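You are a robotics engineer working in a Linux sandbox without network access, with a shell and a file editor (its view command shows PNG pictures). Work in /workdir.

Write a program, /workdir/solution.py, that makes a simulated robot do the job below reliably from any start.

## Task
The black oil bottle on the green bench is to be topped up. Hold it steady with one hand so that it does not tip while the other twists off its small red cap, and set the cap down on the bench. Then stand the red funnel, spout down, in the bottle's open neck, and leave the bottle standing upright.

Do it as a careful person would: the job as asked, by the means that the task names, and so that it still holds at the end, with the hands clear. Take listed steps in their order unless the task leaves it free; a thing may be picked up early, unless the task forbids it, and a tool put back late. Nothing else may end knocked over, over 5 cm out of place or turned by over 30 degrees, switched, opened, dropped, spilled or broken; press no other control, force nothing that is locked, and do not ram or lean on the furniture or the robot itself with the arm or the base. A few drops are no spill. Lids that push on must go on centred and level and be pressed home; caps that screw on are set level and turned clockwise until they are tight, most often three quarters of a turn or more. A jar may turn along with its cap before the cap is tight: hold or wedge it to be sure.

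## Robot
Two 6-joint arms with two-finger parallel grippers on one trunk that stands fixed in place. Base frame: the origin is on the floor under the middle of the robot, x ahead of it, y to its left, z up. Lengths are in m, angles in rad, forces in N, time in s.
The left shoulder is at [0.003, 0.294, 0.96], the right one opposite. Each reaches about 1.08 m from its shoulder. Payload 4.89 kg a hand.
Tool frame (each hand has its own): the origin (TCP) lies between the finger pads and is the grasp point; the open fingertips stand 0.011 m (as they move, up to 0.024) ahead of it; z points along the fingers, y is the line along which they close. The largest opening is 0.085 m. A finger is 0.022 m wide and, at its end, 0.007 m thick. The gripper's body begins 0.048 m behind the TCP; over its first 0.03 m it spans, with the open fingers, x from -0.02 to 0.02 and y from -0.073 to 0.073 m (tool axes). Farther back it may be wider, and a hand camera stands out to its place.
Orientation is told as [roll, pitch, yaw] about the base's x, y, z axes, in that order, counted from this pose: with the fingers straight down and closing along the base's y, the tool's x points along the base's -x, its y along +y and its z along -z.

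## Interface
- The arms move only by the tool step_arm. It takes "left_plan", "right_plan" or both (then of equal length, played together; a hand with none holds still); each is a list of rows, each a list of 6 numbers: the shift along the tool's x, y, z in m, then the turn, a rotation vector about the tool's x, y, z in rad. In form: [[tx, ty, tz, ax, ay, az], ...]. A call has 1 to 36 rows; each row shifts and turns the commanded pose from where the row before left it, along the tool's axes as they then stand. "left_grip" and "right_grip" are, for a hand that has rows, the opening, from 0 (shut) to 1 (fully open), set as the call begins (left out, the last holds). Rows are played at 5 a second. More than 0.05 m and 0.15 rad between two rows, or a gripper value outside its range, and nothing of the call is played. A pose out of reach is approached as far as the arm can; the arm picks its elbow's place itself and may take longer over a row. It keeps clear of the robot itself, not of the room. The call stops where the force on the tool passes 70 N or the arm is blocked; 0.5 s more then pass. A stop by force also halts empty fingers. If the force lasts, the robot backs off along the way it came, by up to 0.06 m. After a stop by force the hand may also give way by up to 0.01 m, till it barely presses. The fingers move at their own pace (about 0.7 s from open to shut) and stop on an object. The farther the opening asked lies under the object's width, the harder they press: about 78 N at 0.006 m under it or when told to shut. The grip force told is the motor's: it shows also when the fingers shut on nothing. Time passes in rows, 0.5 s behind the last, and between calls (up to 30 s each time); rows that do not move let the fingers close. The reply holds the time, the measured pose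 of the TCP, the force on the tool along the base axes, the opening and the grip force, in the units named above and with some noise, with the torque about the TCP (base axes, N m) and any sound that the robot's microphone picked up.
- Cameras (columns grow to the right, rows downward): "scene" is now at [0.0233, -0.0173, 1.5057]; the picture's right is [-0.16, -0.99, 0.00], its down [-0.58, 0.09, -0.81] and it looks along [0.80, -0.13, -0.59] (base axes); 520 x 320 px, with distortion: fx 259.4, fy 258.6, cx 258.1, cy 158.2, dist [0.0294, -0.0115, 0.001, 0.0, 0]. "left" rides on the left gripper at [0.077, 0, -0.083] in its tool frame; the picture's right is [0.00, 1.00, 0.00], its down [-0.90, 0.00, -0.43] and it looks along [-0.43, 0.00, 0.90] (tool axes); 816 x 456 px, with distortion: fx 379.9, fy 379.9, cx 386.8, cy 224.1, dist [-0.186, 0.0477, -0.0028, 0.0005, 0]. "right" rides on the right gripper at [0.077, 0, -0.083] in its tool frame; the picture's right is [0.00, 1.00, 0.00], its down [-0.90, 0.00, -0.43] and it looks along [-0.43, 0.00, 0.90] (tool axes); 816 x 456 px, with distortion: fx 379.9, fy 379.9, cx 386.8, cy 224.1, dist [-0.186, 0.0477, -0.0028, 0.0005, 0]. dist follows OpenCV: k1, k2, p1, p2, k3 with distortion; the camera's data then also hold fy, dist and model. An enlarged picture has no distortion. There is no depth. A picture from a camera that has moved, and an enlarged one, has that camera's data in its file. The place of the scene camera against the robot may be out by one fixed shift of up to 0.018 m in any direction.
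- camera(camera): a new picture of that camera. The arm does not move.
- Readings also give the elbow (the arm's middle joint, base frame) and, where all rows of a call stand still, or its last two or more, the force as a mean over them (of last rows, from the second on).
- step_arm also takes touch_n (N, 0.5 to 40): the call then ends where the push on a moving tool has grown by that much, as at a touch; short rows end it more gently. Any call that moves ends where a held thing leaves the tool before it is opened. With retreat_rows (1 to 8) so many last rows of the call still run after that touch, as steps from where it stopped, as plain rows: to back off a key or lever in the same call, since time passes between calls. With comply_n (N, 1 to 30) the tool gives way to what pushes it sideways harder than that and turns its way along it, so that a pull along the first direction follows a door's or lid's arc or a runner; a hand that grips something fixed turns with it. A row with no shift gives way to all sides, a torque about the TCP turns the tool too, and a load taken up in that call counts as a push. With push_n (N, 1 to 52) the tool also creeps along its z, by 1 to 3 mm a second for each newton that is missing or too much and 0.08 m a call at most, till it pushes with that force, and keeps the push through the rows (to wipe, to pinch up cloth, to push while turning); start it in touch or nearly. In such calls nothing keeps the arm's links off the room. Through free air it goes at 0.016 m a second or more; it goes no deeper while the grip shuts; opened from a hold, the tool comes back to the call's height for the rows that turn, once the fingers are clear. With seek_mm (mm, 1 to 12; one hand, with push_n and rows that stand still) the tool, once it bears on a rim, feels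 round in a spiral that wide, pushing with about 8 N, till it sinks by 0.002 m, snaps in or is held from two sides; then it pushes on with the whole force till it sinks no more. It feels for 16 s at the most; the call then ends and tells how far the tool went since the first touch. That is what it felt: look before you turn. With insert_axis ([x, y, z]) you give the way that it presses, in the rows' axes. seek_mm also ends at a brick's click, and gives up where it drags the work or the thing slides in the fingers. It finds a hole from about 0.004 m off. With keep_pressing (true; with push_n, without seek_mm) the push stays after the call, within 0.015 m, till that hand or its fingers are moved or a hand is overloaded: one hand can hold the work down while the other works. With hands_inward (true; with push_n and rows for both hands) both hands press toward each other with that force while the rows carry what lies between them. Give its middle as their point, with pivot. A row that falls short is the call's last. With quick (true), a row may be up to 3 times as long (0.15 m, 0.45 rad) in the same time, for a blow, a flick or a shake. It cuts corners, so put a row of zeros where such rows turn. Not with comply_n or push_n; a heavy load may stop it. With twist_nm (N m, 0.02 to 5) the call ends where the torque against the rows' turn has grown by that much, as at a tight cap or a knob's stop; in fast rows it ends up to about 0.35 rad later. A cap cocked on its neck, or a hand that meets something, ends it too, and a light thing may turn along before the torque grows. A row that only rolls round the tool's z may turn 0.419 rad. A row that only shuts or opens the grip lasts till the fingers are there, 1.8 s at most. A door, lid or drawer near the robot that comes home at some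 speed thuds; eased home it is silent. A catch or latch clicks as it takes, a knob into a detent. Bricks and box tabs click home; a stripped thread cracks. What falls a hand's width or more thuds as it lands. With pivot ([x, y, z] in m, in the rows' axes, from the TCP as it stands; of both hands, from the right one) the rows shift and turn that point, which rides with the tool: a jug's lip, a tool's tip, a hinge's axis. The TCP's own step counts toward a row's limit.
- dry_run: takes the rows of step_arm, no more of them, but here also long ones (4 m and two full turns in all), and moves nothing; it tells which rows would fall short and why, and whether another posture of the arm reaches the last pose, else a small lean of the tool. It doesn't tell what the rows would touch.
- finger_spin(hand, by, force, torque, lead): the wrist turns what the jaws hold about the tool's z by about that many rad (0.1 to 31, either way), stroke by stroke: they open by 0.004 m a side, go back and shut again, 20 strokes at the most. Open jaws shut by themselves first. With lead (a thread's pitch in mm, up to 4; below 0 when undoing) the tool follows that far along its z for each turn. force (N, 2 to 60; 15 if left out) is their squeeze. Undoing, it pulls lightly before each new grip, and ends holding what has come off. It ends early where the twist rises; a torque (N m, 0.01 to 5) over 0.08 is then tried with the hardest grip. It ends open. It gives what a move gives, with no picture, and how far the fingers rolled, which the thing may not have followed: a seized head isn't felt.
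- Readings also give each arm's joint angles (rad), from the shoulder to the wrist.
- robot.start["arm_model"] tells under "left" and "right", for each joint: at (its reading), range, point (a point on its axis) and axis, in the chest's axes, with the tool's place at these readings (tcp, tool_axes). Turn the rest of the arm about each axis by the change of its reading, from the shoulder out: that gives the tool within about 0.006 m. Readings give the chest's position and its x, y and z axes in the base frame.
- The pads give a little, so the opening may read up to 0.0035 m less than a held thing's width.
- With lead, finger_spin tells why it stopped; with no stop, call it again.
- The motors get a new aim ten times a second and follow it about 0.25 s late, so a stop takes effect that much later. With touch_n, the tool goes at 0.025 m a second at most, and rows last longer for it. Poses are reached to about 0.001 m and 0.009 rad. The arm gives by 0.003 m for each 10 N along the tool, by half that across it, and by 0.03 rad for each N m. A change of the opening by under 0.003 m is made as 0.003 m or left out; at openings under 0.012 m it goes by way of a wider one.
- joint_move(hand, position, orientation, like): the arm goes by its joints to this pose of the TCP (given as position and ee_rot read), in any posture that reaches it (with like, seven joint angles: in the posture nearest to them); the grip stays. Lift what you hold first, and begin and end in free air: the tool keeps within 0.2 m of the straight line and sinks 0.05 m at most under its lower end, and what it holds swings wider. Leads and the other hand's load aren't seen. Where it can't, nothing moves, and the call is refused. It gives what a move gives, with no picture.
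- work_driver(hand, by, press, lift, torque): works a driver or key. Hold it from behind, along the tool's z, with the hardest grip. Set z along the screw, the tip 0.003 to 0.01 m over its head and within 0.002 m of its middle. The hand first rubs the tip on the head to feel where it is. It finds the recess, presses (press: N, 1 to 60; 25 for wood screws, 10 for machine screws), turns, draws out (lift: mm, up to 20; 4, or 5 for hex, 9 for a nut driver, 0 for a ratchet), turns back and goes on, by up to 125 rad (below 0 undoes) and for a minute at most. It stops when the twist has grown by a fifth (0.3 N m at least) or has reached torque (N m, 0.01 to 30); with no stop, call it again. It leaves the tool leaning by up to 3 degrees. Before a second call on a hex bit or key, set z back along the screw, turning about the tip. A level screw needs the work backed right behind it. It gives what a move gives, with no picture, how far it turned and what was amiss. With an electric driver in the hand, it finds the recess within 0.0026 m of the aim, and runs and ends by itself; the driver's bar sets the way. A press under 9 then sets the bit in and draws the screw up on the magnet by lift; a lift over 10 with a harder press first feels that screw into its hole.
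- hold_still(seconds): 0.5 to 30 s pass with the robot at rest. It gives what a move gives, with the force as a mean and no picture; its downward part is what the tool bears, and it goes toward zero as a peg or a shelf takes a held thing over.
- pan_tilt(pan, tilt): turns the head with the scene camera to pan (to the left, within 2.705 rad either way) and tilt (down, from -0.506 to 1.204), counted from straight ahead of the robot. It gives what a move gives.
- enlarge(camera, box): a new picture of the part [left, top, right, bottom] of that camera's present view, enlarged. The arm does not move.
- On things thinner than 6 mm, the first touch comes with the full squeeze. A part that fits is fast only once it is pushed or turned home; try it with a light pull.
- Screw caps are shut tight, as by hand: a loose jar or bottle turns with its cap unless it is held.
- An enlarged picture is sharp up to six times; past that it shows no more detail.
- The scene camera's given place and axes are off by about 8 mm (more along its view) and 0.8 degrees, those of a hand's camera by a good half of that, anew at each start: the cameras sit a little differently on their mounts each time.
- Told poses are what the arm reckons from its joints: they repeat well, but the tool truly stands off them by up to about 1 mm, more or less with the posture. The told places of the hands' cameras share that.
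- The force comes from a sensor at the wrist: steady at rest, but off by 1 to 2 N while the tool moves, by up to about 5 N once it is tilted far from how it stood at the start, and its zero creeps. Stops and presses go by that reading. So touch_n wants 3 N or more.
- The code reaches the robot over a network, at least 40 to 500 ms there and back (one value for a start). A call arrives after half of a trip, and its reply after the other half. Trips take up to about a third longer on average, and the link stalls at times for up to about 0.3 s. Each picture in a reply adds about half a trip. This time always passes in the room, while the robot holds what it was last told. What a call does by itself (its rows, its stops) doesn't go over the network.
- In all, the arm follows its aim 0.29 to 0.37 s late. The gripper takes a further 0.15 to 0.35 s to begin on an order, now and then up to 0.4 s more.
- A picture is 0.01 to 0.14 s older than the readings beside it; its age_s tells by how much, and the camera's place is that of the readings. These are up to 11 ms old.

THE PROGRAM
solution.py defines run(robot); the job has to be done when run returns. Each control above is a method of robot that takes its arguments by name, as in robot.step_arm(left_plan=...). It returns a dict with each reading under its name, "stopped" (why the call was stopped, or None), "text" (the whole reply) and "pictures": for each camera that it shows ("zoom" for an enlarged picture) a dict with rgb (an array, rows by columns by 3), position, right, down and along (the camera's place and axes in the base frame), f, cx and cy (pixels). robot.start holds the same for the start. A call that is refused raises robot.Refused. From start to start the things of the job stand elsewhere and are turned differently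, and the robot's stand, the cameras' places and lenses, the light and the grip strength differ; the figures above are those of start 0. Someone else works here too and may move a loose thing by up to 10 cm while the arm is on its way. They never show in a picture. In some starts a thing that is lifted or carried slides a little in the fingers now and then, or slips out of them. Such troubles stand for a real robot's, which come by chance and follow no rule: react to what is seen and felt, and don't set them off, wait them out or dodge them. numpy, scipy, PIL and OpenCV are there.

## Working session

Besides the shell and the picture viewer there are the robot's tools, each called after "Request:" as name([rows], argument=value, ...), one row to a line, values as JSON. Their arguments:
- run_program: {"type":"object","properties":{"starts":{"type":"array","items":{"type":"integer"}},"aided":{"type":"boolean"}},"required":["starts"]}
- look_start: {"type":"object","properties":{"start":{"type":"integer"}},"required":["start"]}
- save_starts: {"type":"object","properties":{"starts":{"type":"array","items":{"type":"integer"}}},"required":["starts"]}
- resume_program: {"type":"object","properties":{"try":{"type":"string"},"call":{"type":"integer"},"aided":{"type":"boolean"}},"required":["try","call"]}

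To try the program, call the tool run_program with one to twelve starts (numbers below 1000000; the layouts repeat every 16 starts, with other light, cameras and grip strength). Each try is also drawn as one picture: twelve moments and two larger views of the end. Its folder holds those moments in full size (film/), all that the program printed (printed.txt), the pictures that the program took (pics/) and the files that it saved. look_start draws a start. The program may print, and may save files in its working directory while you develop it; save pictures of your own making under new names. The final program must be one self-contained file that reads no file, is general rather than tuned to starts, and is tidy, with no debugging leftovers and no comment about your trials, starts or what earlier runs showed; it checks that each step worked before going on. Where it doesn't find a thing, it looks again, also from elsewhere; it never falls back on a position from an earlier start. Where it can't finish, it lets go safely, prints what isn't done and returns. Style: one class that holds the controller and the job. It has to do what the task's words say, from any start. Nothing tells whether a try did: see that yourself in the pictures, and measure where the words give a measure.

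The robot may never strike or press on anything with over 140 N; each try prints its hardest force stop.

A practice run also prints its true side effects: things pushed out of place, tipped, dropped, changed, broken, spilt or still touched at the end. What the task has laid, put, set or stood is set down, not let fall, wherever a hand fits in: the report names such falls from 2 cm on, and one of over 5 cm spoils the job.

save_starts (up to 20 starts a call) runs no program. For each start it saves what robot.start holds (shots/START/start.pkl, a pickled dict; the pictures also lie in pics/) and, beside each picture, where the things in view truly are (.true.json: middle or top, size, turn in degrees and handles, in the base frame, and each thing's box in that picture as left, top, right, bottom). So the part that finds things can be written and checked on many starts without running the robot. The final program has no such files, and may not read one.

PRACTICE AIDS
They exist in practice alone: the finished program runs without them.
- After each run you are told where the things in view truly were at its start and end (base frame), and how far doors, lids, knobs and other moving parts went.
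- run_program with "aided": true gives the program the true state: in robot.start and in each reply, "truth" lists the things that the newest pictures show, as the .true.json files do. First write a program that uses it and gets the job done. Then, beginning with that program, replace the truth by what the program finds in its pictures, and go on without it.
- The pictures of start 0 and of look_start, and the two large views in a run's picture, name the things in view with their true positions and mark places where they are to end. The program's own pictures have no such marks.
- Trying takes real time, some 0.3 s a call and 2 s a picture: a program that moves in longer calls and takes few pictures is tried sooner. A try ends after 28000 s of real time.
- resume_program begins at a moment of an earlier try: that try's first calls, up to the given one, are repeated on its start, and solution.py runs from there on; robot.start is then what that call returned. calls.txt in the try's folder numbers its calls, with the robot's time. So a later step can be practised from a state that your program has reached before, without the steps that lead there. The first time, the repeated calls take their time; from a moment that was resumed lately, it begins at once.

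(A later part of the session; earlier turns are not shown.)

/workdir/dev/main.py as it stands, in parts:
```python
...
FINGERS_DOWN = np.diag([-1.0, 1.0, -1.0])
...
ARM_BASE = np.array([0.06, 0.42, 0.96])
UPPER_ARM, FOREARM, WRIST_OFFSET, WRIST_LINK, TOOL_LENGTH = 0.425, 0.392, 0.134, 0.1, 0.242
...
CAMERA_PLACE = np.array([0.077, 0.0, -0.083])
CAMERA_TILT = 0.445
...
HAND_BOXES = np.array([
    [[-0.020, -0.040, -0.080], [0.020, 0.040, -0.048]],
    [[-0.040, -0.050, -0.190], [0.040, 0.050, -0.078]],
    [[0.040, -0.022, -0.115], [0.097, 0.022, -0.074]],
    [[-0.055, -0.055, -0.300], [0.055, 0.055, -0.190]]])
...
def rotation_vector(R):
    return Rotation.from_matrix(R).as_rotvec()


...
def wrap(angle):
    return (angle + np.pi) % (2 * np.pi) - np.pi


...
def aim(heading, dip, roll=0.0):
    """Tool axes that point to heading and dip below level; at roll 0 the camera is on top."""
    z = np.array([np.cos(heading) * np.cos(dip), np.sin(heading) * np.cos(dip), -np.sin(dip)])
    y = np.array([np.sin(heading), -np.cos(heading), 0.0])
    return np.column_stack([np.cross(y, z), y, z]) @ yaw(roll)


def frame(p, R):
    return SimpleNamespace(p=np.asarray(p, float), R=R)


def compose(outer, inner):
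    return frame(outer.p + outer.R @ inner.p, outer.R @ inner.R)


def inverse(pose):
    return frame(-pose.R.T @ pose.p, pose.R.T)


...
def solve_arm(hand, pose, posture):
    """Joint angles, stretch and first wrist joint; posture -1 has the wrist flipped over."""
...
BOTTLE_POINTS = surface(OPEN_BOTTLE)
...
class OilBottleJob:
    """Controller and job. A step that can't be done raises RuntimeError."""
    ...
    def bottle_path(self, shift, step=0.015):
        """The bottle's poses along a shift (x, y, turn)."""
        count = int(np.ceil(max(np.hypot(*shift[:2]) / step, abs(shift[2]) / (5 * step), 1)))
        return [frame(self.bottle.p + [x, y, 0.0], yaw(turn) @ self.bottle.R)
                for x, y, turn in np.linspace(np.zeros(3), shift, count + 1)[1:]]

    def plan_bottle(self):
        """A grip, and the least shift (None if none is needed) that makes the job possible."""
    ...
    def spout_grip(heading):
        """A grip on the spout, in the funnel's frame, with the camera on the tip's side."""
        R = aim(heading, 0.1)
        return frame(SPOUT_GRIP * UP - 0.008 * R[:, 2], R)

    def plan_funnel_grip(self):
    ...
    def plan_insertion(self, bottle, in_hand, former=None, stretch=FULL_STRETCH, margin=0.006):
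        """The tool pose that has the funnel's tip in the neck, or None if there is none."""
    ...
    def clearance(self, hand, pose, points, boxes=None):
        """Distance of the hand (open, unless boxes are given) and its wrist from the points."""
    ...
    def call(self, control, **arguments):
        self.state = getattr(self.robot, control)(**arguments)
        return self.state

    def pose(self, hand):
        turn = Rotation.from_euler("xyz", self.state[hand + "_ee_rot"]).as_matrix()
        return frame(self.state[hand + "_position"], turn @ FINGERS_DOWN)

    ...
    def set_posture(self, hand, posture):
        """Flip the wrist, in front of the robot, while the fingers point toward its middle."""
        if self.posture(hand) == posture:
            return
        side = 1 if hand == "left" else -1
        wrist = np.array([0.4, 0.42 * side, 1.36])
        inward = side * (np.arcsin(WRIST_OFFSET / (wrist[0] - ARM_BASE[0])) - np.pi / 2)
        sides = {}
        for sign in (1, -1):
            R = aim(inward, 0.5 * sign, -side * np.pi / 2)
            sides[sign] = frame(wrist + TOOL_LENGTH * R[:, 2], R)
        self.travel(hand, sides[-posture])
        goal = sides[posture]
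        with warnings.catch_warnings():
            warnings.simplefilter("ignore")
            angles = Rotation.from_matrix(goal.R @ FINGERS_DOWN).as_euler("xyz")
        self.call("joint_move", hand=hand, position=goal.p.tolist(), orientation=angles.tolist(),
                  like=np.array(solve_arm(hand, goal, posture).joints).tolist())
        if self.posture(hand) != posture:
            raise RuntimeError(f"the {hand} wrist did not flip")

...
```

View /workdir/pics/s.png

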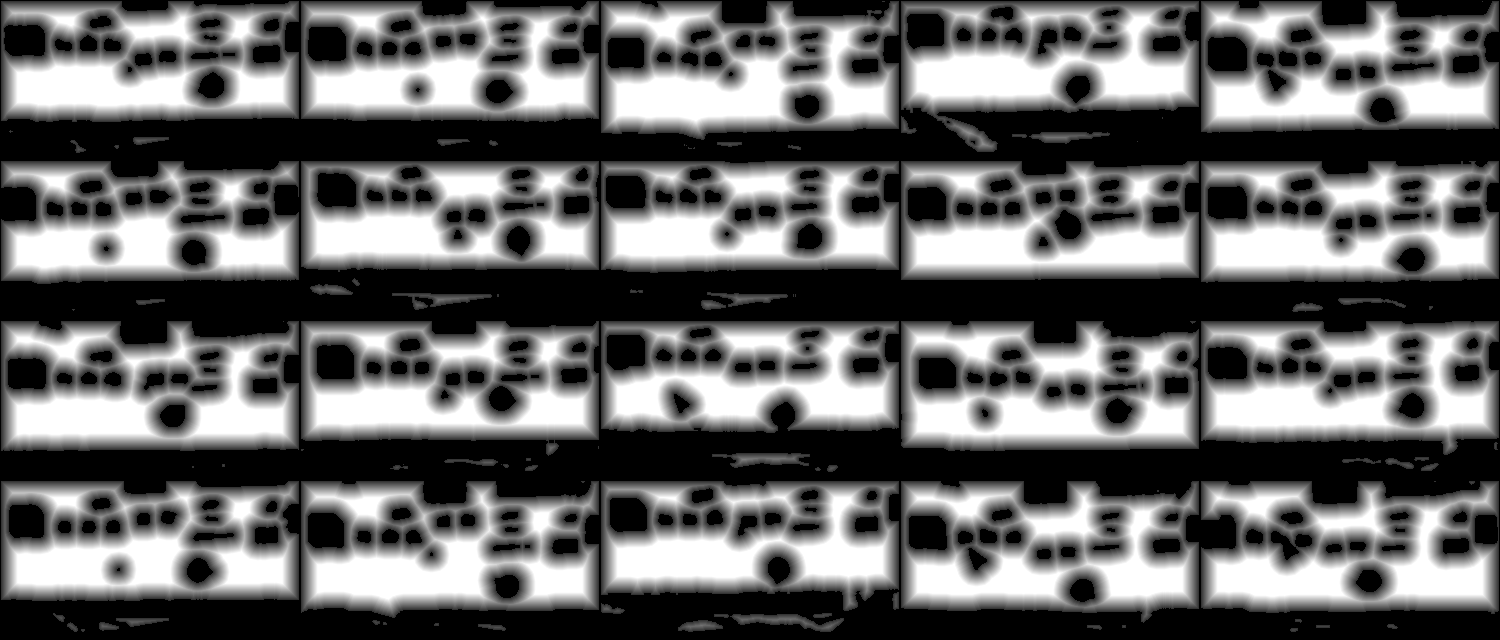

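```bash
cd /workdir; cat > dev/t8.py <<'E'
# offline check of the planners
import sys,pickle,time; sys.path.insert(0,'dev')
from main import *
np.set_printoptions(precision=2,suppress=True,linewidth=170)
S=pickle.load(open('dev/scenes.pkl','rb'))
class Fake: start={'left_joint angles':[1]*7,'right_joint angles':[-1]*7}
def hd(R,k=0): return round(np.degrees(np.arctan2(R[1,k],R[0,k])))
for s in sorted(S)[:16]+[53,55]:
    J=OilBottleJob(Fake()); J.bottle,J.funnel,J.room=S[s]; t=time.time(); msg=f'{s%16:2d} {J.bottle.p[:2]} {hd(J.bottle.R)}'
    try:
        for k in range(3):
            g,sh=J.plan_bottle(); P=compose(J.bottle,g.pose)
            msg+=f' | {g.hand} hd {hd(P.R,2)} dip {np.degrees(np.arcsin(-P.R[2,2])):.0f} w {g.width}'
            if sh is not None:
                old=J.bottle; J.bottle=J.bottle_path(sh)[-1]; msg+=f' -> {J.bottle.p[:2]} turn {np.degrees(sh[2]):.0f}'
            if g.steadies: break
        ins=J.plan_insertion(J.bottle,inverse(J.spout_grip(0)))
        msg+=f' | ins hd {hd(ins.R,2)} q7 {solve_arm("right",ins,-1).joints[6]:.2f} tilt {np.degrees(np.arccos(-(ins.R@inverse(J.spout_grip(0)).R)[2,2]*.999999)):.0f} room {J.clearance("right",ins,BOTTLE_POINTS@J.bottle.R.T+J.bottle.p,HAND_BOXES):.3f}'
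        g=J.plan_funnel_grip(); msg+=f' | fun hd {hd(compose(J.funnel,g.pose).R,2)}'
    except RuntimeError as e: msg+=' FAIL '+str(e)
    print(msg,round(time.time()-t,1))
E
python dev/t8.py
```

```text
 0 [0.87 0.11] 39 | right hd 39 dip -0 w 0.056 -> [0.81 0.15] turn 0 | ins hd 80 q7 -2.93 tilt 0 room 0.017 | fun hd 0 0.2
 1 [0.76 0.17] 27 | right hd 27 dip -0 w 0.056 | ins hd 80 q7 -2.95 tilt 0 room 0.022 | fun hd 7 0.1
 2 [0.84 0.13] -4 | right hd -4 dip -0 w 0.056 -> [0.8  0.13] turn 0 | ins hd 69 q7 -3.01 tilt 0 room 0.037 | fun hd 0 0.2
 3 [0.95 0.07] 40 | left hd 40 dip 40 w 0.056 -> [0.81 0.19] turn 25 | right hd 65 dip -0 w 0.056 | ins hd 0 q7 3.00 tilt 3 room 0.030 | fun hd 15 0.6
 4 [0.8  0.34] -86 | left hd -86 dip 40 w 0.056 -> [0.78 0.28] turn -25 | right hd 69 dip -0 w 0.056 | ins hd 69 q7 -2.99 tilt 3 room 0.017 | fun hd 15 0.4
 6 [0.77 0.23] 15 | right hd 15 dip -0 w 0.056 | ins hd 74 q7 -3.02 tilt 0 room 0.026 | fun hd 7 0.1
 8 [0.82 0.  ] 63 | right hd 63 dip -0 w 0.056 -> [0.82 0.22] turn 0 | ins hd 11 q7 3.03 tilt 3 room 0.022 | fun hd 0 0.4
 9 [0.84 0.12] 41 | right hd 41 dip -0 w 0.056 -> [0.82 0.22] turn 13 | ins hd 11 q7 3.03 tilt 3 room 0.018 | fun hd 0 0.8
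10 [0.79 0.07] 109 | left hd -71 dip 40 w 0.056 -> [0.79 0.11] turn -38 | right hd 71 dip -0 w 0.056 | ins hd -17 q7 2.98 tilt 0 room 0.039 | fun hd 15 0.2
11 [0.81 0.08] 5 | right hd 5 dip -0 w 0.056 -> [0.79 0.12] turn 0 | ins hd 69 q7 -3.01 tilt 0 room 0.030 | fun hd 0 0.2
12 [0.87 0.07] 168 | right hd -12 dip -0 w 0.056 -> [0.79 0.11] turn 0 | ins hd 69 q7 -3.00 tilt 0 room 0.038 | fun hd 15 0.1
13 [0.83 0.05] 63 | right hd 63 dip -0 w 0.056 -> [0.79 0.11] turn 0 | ins hd -17 q7 2.98 tilt 0 room 0.038 | fun hd 7 0.1
14 [0.79 0.32] 83 | left hd 83 dip 40 w 0.056 -> [0.81 0.24] turn -13 | right hd 70 dip -0 w 0.056 | ins hd 69 q7 -2.98 tilt 3 room 0.017 | fun hd 15 0.5
15 [0.76 0.3 ] 57 | right hd 57 dip -0 w 0.056 | ins hd 63 q7 -3.02 tilt 3 room 0.015 | fun hd 0 0.1
 0 [0.86 0.11] 37 | right hd 37 dip -0 w 0.056 -> [0.8  0.15] turn 0 | ins hd -11 q7 3.01 tilt 0 room 0.020 | fun hd 0 0.2
 1 [0.77 0.17] 27 | right hd 27 dip -0 w 0.056 | ins hd 80 q7 -2.95 tilt 0 room 0.022 | fun hd 7 0.1
 5 [0.85 0.3 ] -43 | left hd -43 dip 40 w 0.056 -> [0.81 0.26] turn 63 | right hd 20 dip -0 w 0.056 | ins hd 63 q7 -3.01 tilt 3 room 0.018 | fun hd 15 0.5
 7 [0.88 0.37] 20 | left hd 20 dip 40 w 0.056 -> [0.8  0.27] turn 13 | right hd 33 dip -0 w 0.056 | ins hd 63 q7 -3.01 tilt 3 room 0.014 | fun hd 7 0.8
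```

```bash
cd /workdir; cat > dev/wrap.py <<'E'


# ---------------- practice wrapper (not part of the final program) ----------------
import pickle, time, traceback
np.set_printoptions(precision=3, suppress=True, linewidth=170)
def run(robot):
    J = OilBottleJob(robot); T = {}; log = open('log.txt', 'w'); depth = [0]; n = [0]; kept = []
    def say(*a): print(f"{n[0]:3d} {J.state['t']:6.1f}", ' ' * depth[0], *a, file=log, flush=True)
    def note(rep):
        for t in rep.get('truth') or []: T[t['name']] = t
    note(robot.start); call = J.call
    def logged_call(control, **k):
        rep = call(control, **k); n[0] += 1; note(rep)
        h = k.get('hand') or k.get('camera') or ('left' if 'left_plan' in k else 'right')
        if control == 'camera':
            kept.append(dict(call=n[0], hand=h, state={a: b for a, b in rep.items() if a != 'text'}, truth=dict(T)))
        elif rep['stopped'] or h + '_grip' in k or control != 'step_arm' or 'touch_n' in k:
            say('.', control, h, f"grip {k[h + '_grip'] * 85:.0f}" if h + '_grip' in k else '', np.array(rep[h + '_position']), 'gap', rep[h + '_finger_gap'], rep[h + '_grasp_force'], 'F', rep[h + '_ft_force'], rep['stopped'] or '', tr())
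        return rep
    J.call = logged_call
    def tr():
        return ' '.join(f"{k[:3]}{T[k]['centre']}t{T[k]['tilt']}".replace(' ', '') for k in ('way oil bottle', 'lid', 'funnel') if k in T)
    def err(name, pose):
        if pose is None: return 'None'
        out = f"{pose.p} c={getattr(pose, 'contrast', 0):.2f}"
        if name in T:
            t = T[name]
            if name == 'way oil bottle':
                out += f" err {np.round((pose.p[:2] - t['centre'][:2]) * 1e3, 1)} yaw {(np.degrees(np.arctan2(pose.R[1, 0], pose.R[0, 0])) - t['yaw'] + 90) % 180 - 90:.1f}"
            else:
                e = pose.R.T @ (np.array(t['centre']) - pose.p) - [0, 0, .0625]
                out += f" err radial {np.hypot(*e[:2]) * 1e3 - 10:.1f} axial {e[2] * 1e3:.1f} tilt {np.degrees(np.arccos(np.clip(pose.R[2, 2], -1, 1))):.0f}/{t['tilt']}"
        return out
    def short(x):
        if isinstance(x, SimpleNamespace) and hasattr(x, 'p'): return f"{x.p} hd {np.degrees(np.arctan2(x.R[1, 2], x.R[0, 2])):.0f} dip {np.degrees(np.arcsin(np.clip(-x.R[2, 2], -1, 1))):.0f}"
        if isinstance(x, SimpleNamespace) and hasattr(x, 'hand'): return f"{x.hand} {short(x.pose)}"
        if isinstance(x, tuple): return '(' + ', '.join(map(short, x)) + ')'
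        if isinstance(x, float): return f"{x:.3f}"
        return str(x)[:60] if not isinstance(x, list) and not callable(x) else '..'
    def trace(name, show=None, enter=False):
        f = getattr(J, name, None)
        if f is None: return
        def g(*a, **k):
            if enter: say(name, *map(short, a))
            depth[0] += 1; t = time.process_time()
            try: r = f(*a, **k)
            except Exception as e:
                say(name, 'RAISED', repr(e), *map(short, a)); raise
            finally: depth[0] -= 1
            s = show(r, a) if show else short(r) if r is not None else ''
            if s: say(name, '->', s)
            return r
        setattr(J, name, g)
    for m in 'prepare hold_bottle twist_cap_off set_cap_down seat_funnel survey carry_bottle pick_funnel pick_cap insert_funnel put_down let_go close_in set_posture'.split(): trace(m, enter=True)
    for m in 'plan_bottle plan_funnel_grip plan_put_down spout_in_neck'.split(): trace(m)
    trace('travel', lambda r, a: f"{r} {a[0]} {short(a[1])} q {np.array(J.state[a[0] + '_joint angles']).round(2)}")
    trace('follow', lambda r, a: '' if r else f"SHORT {a[0]} by {(J.pose(a[0]).p - a[1][-1].p) * 1e3} rot {np.linalg.norm(rotation_vector(J.pose(a[0]).R.T @ a[1][-1].R)):.2f}")
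    trace('calibrate', lambda r, a: f"{a[0]} {J.mount[a[0]] * 1e3}")
    for m in ('find_bottle', 'track_bottle'): trace(m, lambda r, a: err('way oil bottle', r))
    for m in ('find_funnel', 'track_funnel'): trace(m, lambda r, a: err('funnel', r))
    trace('find_cap', lambda r, a: f"{r and r.p} {r and r.contrast} {tr()}")
    trace('centre_on_cap', lambda r, a: f"{J.bottle.p} {tr()}")
    trace('track_funnel_in_hand', lambda r, a: f"{r} " + (f"tip {(J.load['right'].pose.p + .125 * J.load['right'].pose.R[:, 2]) * 1e3} " + err('funnel', compose(J.pose('right'), J.load['right'].pose)) if J.load['right'] else ''))
    try: J.run()
    except Exception: say(traceback.format_exc()); raise
    finally:
        say('END', tr()); pickle.dump(dict(kept=kept, mount=J.mount), open('views.pkl', 'wb'))
E
cat dev/main.py dev/wrap.py > solution.py
```

```text
(no output)
```

Request:
run_program(starts=[0], aided=true)

```text
start 0: the program ran to its end; ended at 3 s after 1 calls; force stops 0; side effects: none; picture: runs/015_start0/film.png
truly, at the start (base frame, m): way oil bottle middle [0.859, 0.113, 0.961], turned -140.0 degrees; funnel middle [0.856, -0.252, 0.912], turned 109.0 degrees
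truly, at the end (base frame, m): way oil bottle middle [0.859, 0.113, 0.961], turned -140.0 degrees; funnel middle [0.856, -0.252, 0.912], turned 109.0 degrees; lid middle [0.859, 0.113, 1.065], turned -140.0 degrees
Not done: find the bottle and the funnel, hold the bottle, twist the cap off, set the cap down, stand the funnel in the neck (the right hand has no clear way).
```

```bash
cd /workdir; cat runs/015_start0/log.txt; cat > dev/t9.py <<'E'
import sys; sys.path.insert(0,'dev')
from main import *
np.set_printoptions(precision=2,suppress=True,linewidth=170)
side=-1
wrist = np.array([0.4, 0.42 * side, 1.36])
inward = side * (np.arcsin(WRIST_OFFSET / (wrist[0] - ARM_BASE[0])) - np.pi / 2)
for roll in (np.pi/2,-np.pi/2,np.pi,0):
  for sign in (1,-1):
    R=aim(inward,.5*sign,roll); P=frame(wrist+TOOL_LENGTH*R[:,2],R); a=solve_arm('right',P,sign); print(round(roll,2),sign,P.p,np.array(a.joints),round(a.stretch,2))
print(np.array(solve_arm('right',frame([.37,-.12,1.3],FINGERS_DOWN),1).joints))
R=aim(.1,.92-CAMERA_TILT); P=frame(np.array([.45,-.25,1.4])-R@CAMERA_PLACE,R); a=solve_arm('right',P,-1); print(P.p,np.array(a.joints),a.stretch)
E
python dev/t9.py
```

```text
  0    0.0  prepare
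  1    2.3   travel -> True left [0.552 0.24  1.351] hd -6 dip 68 q [ 0.09 -0.08  0.    1.24  1.54  1.57 -0.01]
  1    2.3   set_posture right -1
  1    2.3     travel RAISED RuntimeError('the right hand has no clear way') right [ 0.484 -0.225  1.244] hd 67 dip 29
  1    2.3    set_posture RAISED RuntimeError('the right hand has no clear way') right -1
  1    2.3   prepare RAISED RuntimeError('the right hand has no clear way')
  1    2.3  let_go
  1    2.3  END way[0.859,0.113,0.961]t0 lid[0.859,0.113,1.065]t0 fun[0.856,-0.252,0.912]t0
1.57 1 [ 0.48 -0.22  1.24] [-0.41 -0.44  0.    1.97  1.53  0.5  -3.14] 0.45
1.57 -1 [ 0.48 -0.22  1.48] [-0.41 -0.44  0.    1.97  1.53 -0.5   3.14] 0.45
-1.57 1 [ 0.48 -0.22  1.24] [-0.41 -0.44  0.    1.97  1.53  0.5   0.  ] 0.45
-1.57 -1 [ 0.48 -0.22  1.48] [-0.41 -0.44  0.    1.97  1.53 -0.5  -0.  ] 0.45
3.14 1 [ 0.48 -0.22  1.24] [-0.41 -0.44  0.    1.97  1.53  0.5  -1.57] 0.45
3.14 -1 [ 0.48 -0.22  1.48] [-0.41 -0.44  0.    1.97  1.53 -0.5  -1.57] 0.45
0 1 [ 0.48 -0.22  1.24] [-0.41 -0.44  0.    1.97  1.53  0.5   1.57] 0.45
0 -1 [ 0.48 -0.22  1.48] [-0.41 -0.44  0.    1.97  1.53 -0.5   1.57] 0.45
[ 0.45 -0.11  0.    1.26  1.15  1.57  0.45]
[ 0.49 -0.25  1.29] [ 0.08 -0.24  0.    1.5  -0.79 -1.56 -0.01] 0.5985189991871119
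```

```bash
cd /workdir; sed -i 's/R = aim(inward, 0.5 \* sign, -side \* np.pi \/ 2)/R = aim(inward, 0.5 * sign, side * np.pi \/ 2)/' dev/main.py; cat dev/main.py dev/wrap.py > solution.py
```

```text
(no output)
```

Request:
run_program(starts=[0], aided=true)

```text
start 0: the program crashed; ended at 15 s after 5 calls; force stops 0; side effects: none; picture: runs/016_start0/film.png
truly, at the start (base frame, m): way oil bottle middle [0.859, 0.113, 0.961], turned -140.0 degrees; funnel middle [0.856, -0.252, 0.912], turned 109.0 degrees
truly, at the end (base frame, m): way oil bottle middle [0.859, 0.113, 0.961], turned -140.0 degrees; funnel middle [0.856, -0.252, 0.912], turned 109.0 degrees; lid middle [0.859, 0.113, 1.065], turned -140.0 degrees
~^^^^^^^^^^^^^^^^^^
KeyError: 'left_ee_rot'

During handling of the above exception, another exception occurred:

Traceback (most recent call last):
  File "solution.py", line 1016, in g
    try: r = f(*a, **k)
             ~^^^^^^^^^
  File "solution.py", line 326, in prepare
    self.calibrate(hand, [self.robot.start["pictures"][hand], self.picture(hand)])
    ~~~~~~~~~~~~~~^^^^^^^^^^^^^^^^^^^^^^^^^^^^^^^^^^^^^^^^^^^^^^^^^^^^^^^^^^^^^^^^
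  File "solution.py", line 1018, in g
    say(name, 'RAISED', repr(e), *map(short, a)); raise
    ~~~^^^^^^^^^^^^^^^^^^^^^^^^^^^^^^^^^^^^^^^^^
  File "solution.py", line 978, in say
    def say(*a): print(f"{n[0]:3d} {J.state['t']:6.1f}", ' ' * depth[0], *a, file=log, flush=True)
                                    ~~~~~~~^^^^^
KeyError: 't'

During handling of the above exception, another exception occurred:

Traceback (most recent call last):
  File "solution.py", line 1034, in run
    try: J.run()
         ~~~~~^^
  File "solution.py", line 314, in run
    step()
    ~~~~^^
  File "solution.py", line 1018, in g
    say(name, 'RAISED', repr(e), *map(short, a)); raise
    ~~~^^^^^^^^^^^^^^^^^^^^^^^^^^^^^^^^^^^^^^^^^
  File "solution.py", line 978, in say
    def say(*a): print(f"{n[0]:3d} {J.state['t']:6.1f}", ' ' * depth[0], *a, file=log, flush=True)
                                    ~~~~~~~^^^^^
KeyError: 't'

During handling of the above exception, another exception occurred:

Traceback (most recent call last):
  File "solution.py", line 1035, in run
    except Exception: say(traceback.format_exc()); raise
                      ~~~^^^^^^^^^^^^^^^^^^^^^^^^
  File "solution.py", line 978, in say
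    def say(*a): print(f"{n[0]:3d} {J.state['t']:6.1f}", ' ' * depth[0], *a, file=log, flush=True)
                                    ~~~~~~~^^^^^
KeyError: 't'

During handling of the above exception, another exception occurred:

Traceback (most recent call last):
  File "solution.py", line 1037, in run
    say('END', tr()); pickle.dump(dict(kept=kept, mount=J.mount), open('views.pkl', 'wb'))
    ~~~^^^^^^^^^^^^^
  File "solution.py", line 978, in say
    def say(*a): print(f"{n[0]:3d} {J.state['t']:6.1f}", ' ' * depth[0], *a, file=log, flush=True)
                                    ~~~~~~~^^^^^
KeyError: 't'
```

```bash
cd /workdir; cut -c1-230 runs/016_start0/log.txt
```

```text
  0    0.0  prepare
  1    2.2   travel -> True left [0.552 0.24  1.351] hd -6 dip 68 q [ 0.09 -0.08  0.    1.24  1.53  1.56 -0.01]
  1    2.2   set_posture right -1
  2    5.4    travel -> True right [ 0.484 -0.225  1.244] hd 67 dip 29 q [-0.4  -0.44  0.    1.97  1.53  0.5   0.  ]
  3    7.8    . joint_move right  [ 0.484 -0.225  1.476] gap 0.0853 0.0 F [1.9, -4.5, -0.1]  way[0.859,0.113,0.961]t0 lid[0.859,0.113,1.065]t0 fun[0.856,-0.252,0.912]t0
  4   13.8   travel -> True right [ 0.488 -0.246  1.294] hd 6 dip 27 q [ 0.08 -0.24  0.    1.5  -0.78 -1.56 -0.  ]
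```

```bash
cd /workdir && wc -l dev/main.py dev/wrap.py && sed -n 1,480p dev/main.py
```

```text
  970 dev/main.py
   67 dev/wrap.py
 1037 total
"""Open the oil bottle and stand the funnel in its neck.

The right hand holds the bottle while the left one twists the cap off and sets it down.
The right hand then takes the funnel by its spout, turns it over and lowers it into the neck.
Things are located by fitting their outlines to the pictures of the two hand cameras.
"""
import itertools
import warnings
from types import SimpleNamespace

import cv2
import numpy as np
from scipy.optimize import minimize
from scipy.spatial.transform import Rotation

HANDS = ("left", "right")
OTHER = {"left": "right", "right": "left"}
UP = np.array([0.0, 0.0, 1.0])
FINGERS_DOWN = np.diag([-1.0, 1.0, -1.0])
BENCH = 0.85
BENCH_X = np.arange(0.5, 1.3, 0.005)
BENCH_Y = np.arange(-0.7, 0.8, 0.005)

# The left arm; the right one is its mirror image.
ARM_BASE = np.array([0.06, 0.42, 0.96])
UPPER_ARM, FOREARM, WRIST_OFFSET, WRIST_LINK, TOOL_LENGTH = 0.425, 0.392, 0.134, 0.1, 0.242
FULL_STRETCH, EASY_STRETCH, ROLL_LIMIT = 0.808, 0.79, 3.03
OPEN = 0.085
CAMERA_PLACE = np.array([0.077, 0.0, -0.083])
CAMERA_TILT = 0.445
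# Palm, body, camera and wrist as boxes (lowest and highest corner) in the tool frame.
HAND_BOXES = np.array([
    [[-0.020, -0.040, -0.080], [0.020, 0.040, -0.048]],
    [[-0.040, -0.050, -0.190], [0.040, 0.050, -0.078]],
    [[0.040, -0.022, -0.115], [0.097, 0.022, -0.074]],
    [[-0.055, -0.055, -0.300], [0.055, 0.055, -0.190]]])
# Edges of a finger pad (start, end, brighter side), with y counted from the pad's face.
PAD_EDGES = np.array([
    [[11.0, 1.4, -24.0], [11.0, 1.4, 6.0], [0, 1, 0]],
    [[11.0, 6.7, -24.0], [11.0, 6.7, 1.0], [0, -1, 0]],
    [[11.0, 0.0, -24.0], [11.0, 0.0, 6.0], [-1, 0, 0]],
    [[-10.8, 0.0, -20.0], [-10.8, 0.0, 6.0], [-1, 0, 0]],
    [[-9.0, 0.0, -26.4], [9.0, 0.0, -26.4], [0, 0, 1]],
    [[-6.0, 0.0, 10.9], [6.0, 0.0, 10.9], [0, 0, 1]]]) / 1000

BOTTLE_WIDTH, NECK_TOP = 0.056, 0.223
CAP_WIDTH, CAP_HEIGHT, CAP_SEAT = 0.039, 0.0225, 0.203
FUNNEL_HEIGHT, SPOUT_GRIP, FUNNEL_LYING = 0.125, 0.089, 1.95


def unit(v):
    return np.asarray(v, float) / np.linalg.norm(v)


def distance(a, b):
    return float(np.linalg.norm(a - b))


def rotation(vector):
    return cv2.Rodrigues(np.asarray(vector, float))[0]


def rotation_vector(R):
    return Rotation.from_matrix(R).as_rotvec()


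def yaw(angle):
    return rotation(angle * UP)


def wrap(angle):
    return (angle + np.pi) % (2 * np.pi) - np.pi


def ramp(x, zero, one):
    return np.clip((x - zero) / (one - zero), 0, 1)


def aim(heading, dip, roll=0.0):
    """Tool axes that point to heading and dip below level; at roll 0 the camera is on top."""
    z = np.array([np.cos(heading) * np.cos(dip), np.sin(heading) * np.cos(dip), -np.sin(dip)])
    y = np.array([np.sin(heading), -np.cos(heading), 0.0])
    return np.column_stack([np.cross(y, z), y, z]) @ yaw(roll)


def frame(p, R):
    return SimpleNamespace(p=np.asarray(p, float), R=R)


def compose(outer, inner):
    return frame(outer.p + outer.R @ inner.p, outer.R @ inner.R)


def inverse(pose):
    return frame(-pose.R.T @ pose.p, pose.R.T)


def raised(pose, height):
    return frame(pose.p + height * UP, pose.R)


def drawn_back(pose, length):
    return frame(pose.p - length * pose.R[:, 2], pose.R)


def between(start, end, step, turn):
    """Evenly spaced poses that lead from start (left out) to end."""
    swing = rotation_vector(start.R.T @ end.R)
    count = int(np.ceil(max(distance(start.p, end.p) / step, np.linalg.norm(swing) / turn, 1)))
    return [frame(start.p + (end.p - start.p) * part, start.R @ rotation(swing * part))
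            for part in np.arange(1, count + 1) / count]


def solve_arm(hand, pose, posture):
    """Joint angles, stretch and first wrist joint; posture -1 has the wrist flipped over."""
    mirror = np.diag([1.0, 1.0 if hand == "left" else -1.0, 1.0])
    x, _, z = (mirror @ pose.R).T
    wrist = mirror @ pose.p - TOOL_LENGTH * z - ARM_BASE
    offset = min(WRIST_OFFSET / np.hypot(*wrist[:2]), 1.0)
    swing = np.arctan2(wrist[1], wrist[0]) + np.arcsin(offset)
    outward = np.array([np.cos(swing), np.sin(swing), 0.0])
    normal = np.array([-outward[1], outward[0], 0.0])
    link = posture * np.cross(z, normal)
    bend = np.arctan2(posture * np.linalg.norm(link), -z @ normal)
    link /= np.linalg.norm(link) + 1e-12
    wrist -= WRIST_LINK * link
    stretch = np.hypot(wrist @ outward, wrist[2])
    cosine = (stretch ** 2 - UPPER_ARM ** 2 - FOREARM ** 2) / (2 * UPPER_ARM * FOREARM)
    elbow = np.arccos(np.clip(cosine, -1, 1))
    shoulder = (np.arctan2(wrist @ outward, wrist[2])
                - np.arctan2(FOREARM * np.sin(elbow), UPPER_ARM + FOREARM * np.cos(elbow)))
    pitch = 1.8 + wrap(shoulder + elbow + np.pi / 2 - np.arctan2(link @ outward, link[2]) - 1.8)
    roll = np.arctan2(np.cross(link, x) @ z, -link @ x)
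    return SimpleNamespace(joints=[-swing, shoulder, 0.0, elbow, pitch, bend, roll],
                           stretch=stretch, wrist=mirror @ (wrist + ARM_BASE))


def finger_boxes(gap):
    """Pads and their linkages as boxes in the tool frame."""
    half, ahead = gap / 2, 0.013 * np.sqrt(max(1 - gap / OPEN, 0))
    boxes = np.array([[[-0.012, half, -0.030], [0.012, half + 0.014, 0.012 + ahead]],
                      [[-0.020, half - 0.005, -0.075], [0.020, half + 0.032, ahead - 0.026]]])
    return np.concatenate([boxes, np.sort(boxes * [1, -1, 1], axis=1)])


def box_points(box, pose, count=2):
    grid = np.meshgrid(*np.linspace(*box, count).T)
    return np.reshape(grid, (3, -1)).T @ pose.R.T + pose.p


def section(height, half_length, half_width=None, corner=None):
    """A level circle, or a rectangle with rounded corners."""
    half_width = half_width or half_length
    corner = corner or half_width
    angles = (np.arange(24) + 0.5) * np.pi / 12
    outward = np.column_stack([np.cos(angles), np.sin(angles)])
    flat = corner * outward + np.sign(outward) * [half_length - corner, half_width - corner]
    return np.column_stack([flat, np.full(len(flat), height)])


def loft(colour, *sections):
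    """A shape: a list of convex pieces, each with its colour, that join the sections."""
    return [(colour, np.vstack([section(*low), section(*high)]))
            for low, high in zip(sections, sections[1:])]


def placed(shape, pose):
    return [(colour, points @ pose.R.T + pose.p) for colour, points in shape]


def surface(pieces):
    """Points spread over the sides of lofted pieces."""
    points = []
    for _, piece in pieces:
        low, high = np.split(piece, 2)
        rings = np.linspace(low, high, 2 + int(distance(low[0], high[0]) / 0.02))
        points.append(np.linspace(rings, np.roll(rings, 1, axis=1), 4)[:3].reshape(-1, 3))
    return np.unique(np.round(np.vstack(points) / 0.005), axis=0) * 0.005


BODY = loft("black", (0.001, 0.0565, 0.0265, 0.018), (0.136, 0.0565, 0.0265, 0.018),
            (0.155, 0.0555, 0.025, 0.0165), (0.17, 0.042, 0.022, 0.02), (0.185, 0.027, 0.021),
            (0.196, 0.0155))
SHUT_BOTTLE = BODY + loft("red", (CAP_SEAT, CAP_WIDTH / 2), (CAP_SEAT + CAP_HEIGHT, CAP_WIDTH / 2))
OPEN_BOTTLE = BODY + loft("black", (0.196, 0.0165), (NECK_TOP, 0.0165))
CAP = loft("red", (0.0, CAP_WIDTH / 2), (CAP_HEIGHT, CAP_WIDTH / 2))
FUNNEL = loft("red", (0.0, 0.0575), (0.004, 0.0575), (0.072, 0.008), (FUNNEL_HEIGHT, 0.0062))
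BOTTLE_POINTS = surface(OPEN_BOTTLE)


def standing(x, y, heading=0.0):
    return frame([x, y, BENCH], yaw(heading))


def project(view, points):
    local = (points - view.origin) @ view.axes.T
    pixels = view.focal * local[..., :2] / np.maximum(local[..., 2:], 0.01) + view.centre
    return np.clip(pixels, -4000, 4000)


def sample(image, pixels):
    pixels = pixels.astype(np.float32)
    return cv2.remap(image, pixels[..., 0], pixels[..., 1], cv2.INTER_LINEAR)


def fill(mask, pixels, value):
    cv2.fillConvexPoly(mask, cv2.convexHull((pixels * 16).astype(np.int32)), value, cv2.LINE_8, 4)


def blank(view, points):
    """Take the outline of the points, and a little more, out of what the view shows."""
    if ((points - view.origin) @ view.axes[2]).min() > 0.01:
        pixels = np.vstack([project(view, points) + nudge
                            for nudge in itertools.product((-3, 3), repeat=2)])
        for image in (view.seen, *view.evidence.values()):
            fill(image, pixels, 0)


def outlines(view, pieces, margin=0):
    """For each colour, the pixels that the pieces cover within a window of the view."""
    pixels = [project(view, points) for _, points in pieces]
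    corners, size = np.vstack(pixels), view.seen.shape[::-1]
    low = np.clip(corners.min(0) - margin, 0, size).astype(int)
    high = np.clip(corners.max(0) + margin + 2, 0, size).astype(int)
    masks = {}
    if (high > low).all():
        for (colour, _), outline in zip(pieces, pixels):
            mask = masks.setdefault(colour, np.zeros((high - low)[::-1], np.uint8))
            fill(mask, outline - low, 1)
    return masks, np.s_[low[1]:high[1], low[0]:high[0]]


def support(views, pieces):
    """Sum of the evidence for the pieces' colours inside their outlines."""
    total = 0.0
    for view in views:
        masks, window = outlines(view, pieces)
        total += sum(cv2.mean(view.evidence[colour][window], mask)[0] * cv2.countNonZero(mask)
                     for colour, mask in masks.items())
    return total


def contrast(views, pieces):
    """Share of the right colour inside the outlines, less its share just outside them."""
    hits, areas = np.zeros(2), np.zeros(2)
    for view in views:
        masks, window = outlines(view, pieces, margin=10)
        for colour, mask in masks.items():
            rim = cv2.dilate(mask, np.ones((15, 15))) - cv2.dilate(mask, np.ones((5, 5)))
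            zones = np.array([mask, rim]) * view.seen[window]
            hits += (zones * view.colours[colour][window]).sum(axis=(1, 2))
            areas += zones.sum(axis=(1, 2))
    return float(hits / areas @ [1, -1]) if areas.min() > 150 else 0.0


def climb(score, start, steps):
    """The parameters near start at which score is highest."""
    best = np.array(start, float)
    simplex = np.vstack([np.zeros(len(best)), np.eye(len(best))]) - 0.25
    for scale in np.outer([1.0, 0.3], steps):
        found = minimize(lambda u: -score(best + u * scale), simplex[0], method="Nelder-Mead",
                         options={"initial_simplex": simplex, "xatol": 0.05, "fatol": np.inf})
        best = best + found.x * scale
    return best


def fit(views, shape, pose_of, starts, steps):
    """The pose, among those that pose_of(*parameters) gives, whose outline matches best."""
    def score(parameters):
        return support(views, placed(shape, pose_of(*parameters)))

    pose = pose_of(*max((climb(score, start, steps) for start in starts), key=score))
    pose.contrast = contrast(views, placed(shape, pose))
    return pose


def likely_places(views, probes, count):
    """Places on the bench above which the views show the probes' colours at their heights."""
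    x, y = np.meshgrid(BENCH_X, BENCH_Y, indexing="ij")
    merit = sum(sample(cv2.blur(view.evidence[colour], (9, 9)),
                       project(view, np.dstack([x, y, np.full_like(x, BENCH + height)])))
                for view in views for colour, height in probes)
    merit = cv2.blur(merit, (3, 3))
    for _ in range(count):
        best = np.unravel_index(merit.argmax(), merit.shape)
        if merit[best] <= 0:
            return
        yield x[best], y[best]
        merit[np.hypot(x - x[best], y - y[best]) < 0.07] = 0


class OilBottleJob:
    """Controller and job. A step that can't be done raises RuntimeError."""

    def __init__(self, robot):
        self.robot = robot
        self.state = robot.start
        self.mount = {hand: np.zeros(3) for hand in HANDS}
        self.load = dict.fromkeys(HANDS)
        self.bottle_shape = SHUT_BOTTLE
        self.bottle = self.funnel = self.cap = None
        self.room = None

    # ---- The job ----

    def run(self):
        steps = [(self.prepare, "find the bottle and the funnel"),
                 (self.hold_bottle, "hold the bottle"),
                 (self.twist_cap_off, "twist the cap off"),
                 (self.set_cap_down, "set the cap down"),
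                 (self.seat_funnel, "stand the funnel in the neck")]
        for index, (step, _) in enumerate(steps):
            try:
                step()
            except (RuntimeError, self.robot.Refused) as reason:
                self.let_go()
                print(f"Not done: {', '.join(name for _, name in steps[index:])} ({reason}).")
                return
        print("Done: the cap is on the bench and the funnel stands in the upright bottle.")

    def prepare(self):
        self.travel("left", self.lookout("left"))
        self.set_posture("right", -1)
        self.travel("right", self.lookout("right"))
        for hand in HANDS:
            self.calibrate(hand, [self.robot.start["pictures"][hand], self.picture(hand)])
        self.survey()

    def hold_bottle(self):
        """Get the bottle into the right hand, standing where both arms can work on it."""
        for _ in range(8):
            grip, shift = self.plan_bottle()
            hand = grip.hand
            if self.close_in(grip, lambda: self.track_bottle(self.look(*HANDS)), self.bottle):
                held = self.squeeze(hand, grip.width)
                if held and shift is not None:
                    held = self.carry_bottle(hand, shift)
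                    self.set_gap(hand, grip.width + 0.012)
                    held = held and grip.steadies and self.squeeze(hand, grip.width)
                if held and self.track_bottle(self.look(*HANDS)):
                    return
            self.withdraw(hand)
            self.survey()
        raise RuntimeError("the bottle could not be gripped")

    def carry_bottle(self, hand, shift):
        """Lift the bottle just off the bench, shift and turn it, and stand it down again."""
        start, grip = self.pose(hand), compose(inverse(self.bottle), self.pose(hand))
        path = [compose(pose, grip) for pose in self.bottle_path(shift)]
        carried = (self.move(hand, raised(start, 0.008), step=0.004)
                   and self.follow(hand, [raised(pose, 0.008) for pose in path]))
        here = self.pose(hand)
        self.move(hand, raised(here, start.p[2] - here.p[2] - 0.004), step=0.003, touch_n=6)
        self.bottle = compose(frame([*here.p[:2], start.p[2]], here.R), inverse(grip))
        return carried

    def twist_cap_off(self):
        heading = np.arctan2(*(self.bottle.p - ARM_BASE)[1::-1])
        R = aim(heading, np.pi / 2, np.pi)
        top = (CAP_SEAT + CAP_HEIGHT + 0.001) * UP
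        self.travel("left", frame(self.bottle.p + top + 0.04 * UP, R))
        for torque in (2.0, 2.5, 3.0, 4.0, 5.0):
            if not self.holds("right", BOTTLE_WIDTH):
                raise RuntimeError("the hold on the bottle was lost")
            for _ in range(2):
                self.centre_on_cap()
                self.move("left", frame(self.bottle.p + top, R), step=0.008, touch_n=8)
            self.call("finger_spin", hand="left", by=-7.5, force=40, torque=torque, lead=-3)
            if self.holds("left", CAP_WIDTH):
                came_off = self.move("left", raised(self.pose("left"), 0.035), step=0.007,
                                     touch_n=10)
                if came_off or not self.holds("left", CAP_WIDTH):
                    self.bottle_shape = OPEN_BOTTLE
                    self.load["left"] = SimpleNamespace(
                        shape=CAP, pose=frame([0, 0, CAP_HEIGHT], FINGERS_DOWN),
                        rest=frame([*self.bottle.p[:2], BENCH + CAP_HEIGHT + 0.001], R))
                    return
            self.set_gap("left", OPEN)
            self.move("left", raised(self.pose("left"), 0.02))
            self.travel("left", frame(self.bottle.p + top + 0.04 * UP, R))
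        raise RuntimeError("the cap did not come off")

    def centre_on_cap(self):
        """Correct the bottle's place from a close look at its cap."""
        cap = fit(self.look("left"), CAP, lambda x, y: raised(standing(x, y), CAP_SEAT),
                  [self.bottle.p[:2]], [0.005, 0.005])
        if cap.contrast < 0.25:
            raise RuntimeError("the cap is not to be seen on the bottle")
        self.bottle.p[:2] = cap.p[:2]

    def set_cap_down(self):
        self.put_down("left", room=0.06)
        self.withdraw("right")

    def seat_funnel(self):
        for _ in range(6):
            self.survey()
            if self.funnel_is_seated():
                return
            if self.pick_funnel() and not self.insert_funnel():
                self.put_down("right", room=0.085)
            self.withdraw("right")
        raise RuntimeError("the funnel does not stand in the neck")

    def pick_funnel(self):
        grip = self.plan_funnel_grip()
        if not self.close_in(grip, lambda: self.track_funnel(self.look("right")), self.funnel):
            return False
        self.set_gap("right", 0.03)
        self.set_gap("right", 0.0)
        if not 0.01 < self.gap("right") < 0.024:
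            return False
        self.load["right"] = SimpleNamespace(shape=FUNNEL, pose=inverse(grip.pose),
                                             rest=self.pose("right"))
        self.funnel = None
        return True

    def insert_funnel(self):
        """Lower the spout into the neck and let go; False if the funnel is still in hand."""
        goal = self.plan_insertion(self.bottle, self.load["right"].pose)
        if goal is None:
            return False
        self.watch_neck(goal)
        if not self.move("right", raised(self.pose("right"), 0.07), step=0.015):
            return False
        stop = drawn_back(raised(goal, 0.04), 0.08)
        for _ in range(6):
            if not (self.travel("right", stop, step=0.03) and self.track_funnel_in_hand()):
                return False
            goal = self.plan_insertion(self.bottle, self.load["right"].pose, goal)
            if goal is None:
                return False
            stop = raised(goal, 0.04)
            if distance(stop.p, self.pose("right").p) > 0.004:
                continue
            self.move("right", raised(goal, 0.03))
            self.move("right", goal, step=0.004, touch_n=4)
            if not self.track_funnel_in_hand():
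                return False
            off_centre, depth = self.spout_in_neck(compose(self.pose("right"),
                                                           self.load["right"].pose))
            if off_centre < 0.011 and depth > 0.008:
                for gap in (0.021, 0.027, 0.035, 0.045, 0.055, 0.065, 0.075, OPEN):
                    self.set_gap("right", gap)
                self.load["right"] = None
                return True
            self.move("right", stop, step=0.01)
        return False

    def spout_in_neck(self, funnel):
        """How far the spout's tip is from the neck's axis, and how far below its top."""
        tip = funnel.p + FUNNEL_HEIGHT * funnel.R[:, 2] - self.bottle.p
        return np.hypot(*tip[:2]), NECK_TOP - tip[2]

    def funnel_is_seated(self):
        off_centre, depth = self.spout_in_neck(self.funnel)
        return off_centre < 0.025 and depth > 0.04 and self.funnel.R[2, 2] < -0.9

    def let_go(self):
        """Set down what is held and take both hands away, as far as that can be done."""
        for hand in HANDS:
            try:
                if self.load[hand]:
                    self.put_down(hand, room=0.07)
                self.withdraw(hand)
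            except (RuntimeError, self.robot.Refused) as reason:
                print(f"The {hand} hand could not be cleared ({reason}).")

    # ---- Handling ----

    def close_in(self, grip, track, thing):
        """Approach a grip in stages, looking at each; False if the thing has been moved."""
        for back, allowed in ((0.13, 0.02), (0.065, 0.012), (0.0, 0.009)):
            go = self.travel if back > 0.1 else self.move
            if not go(grip.hand, drawn_back(compose(thing, grip.pose), back), step=0.03):
                return False
            before, thing = thing, track()
            if thing is None or distance(thing.p, before.p) > allowed:
                return False
        return self.move(grip.hand, compose(thing, grip.pose), step=0.005)
```

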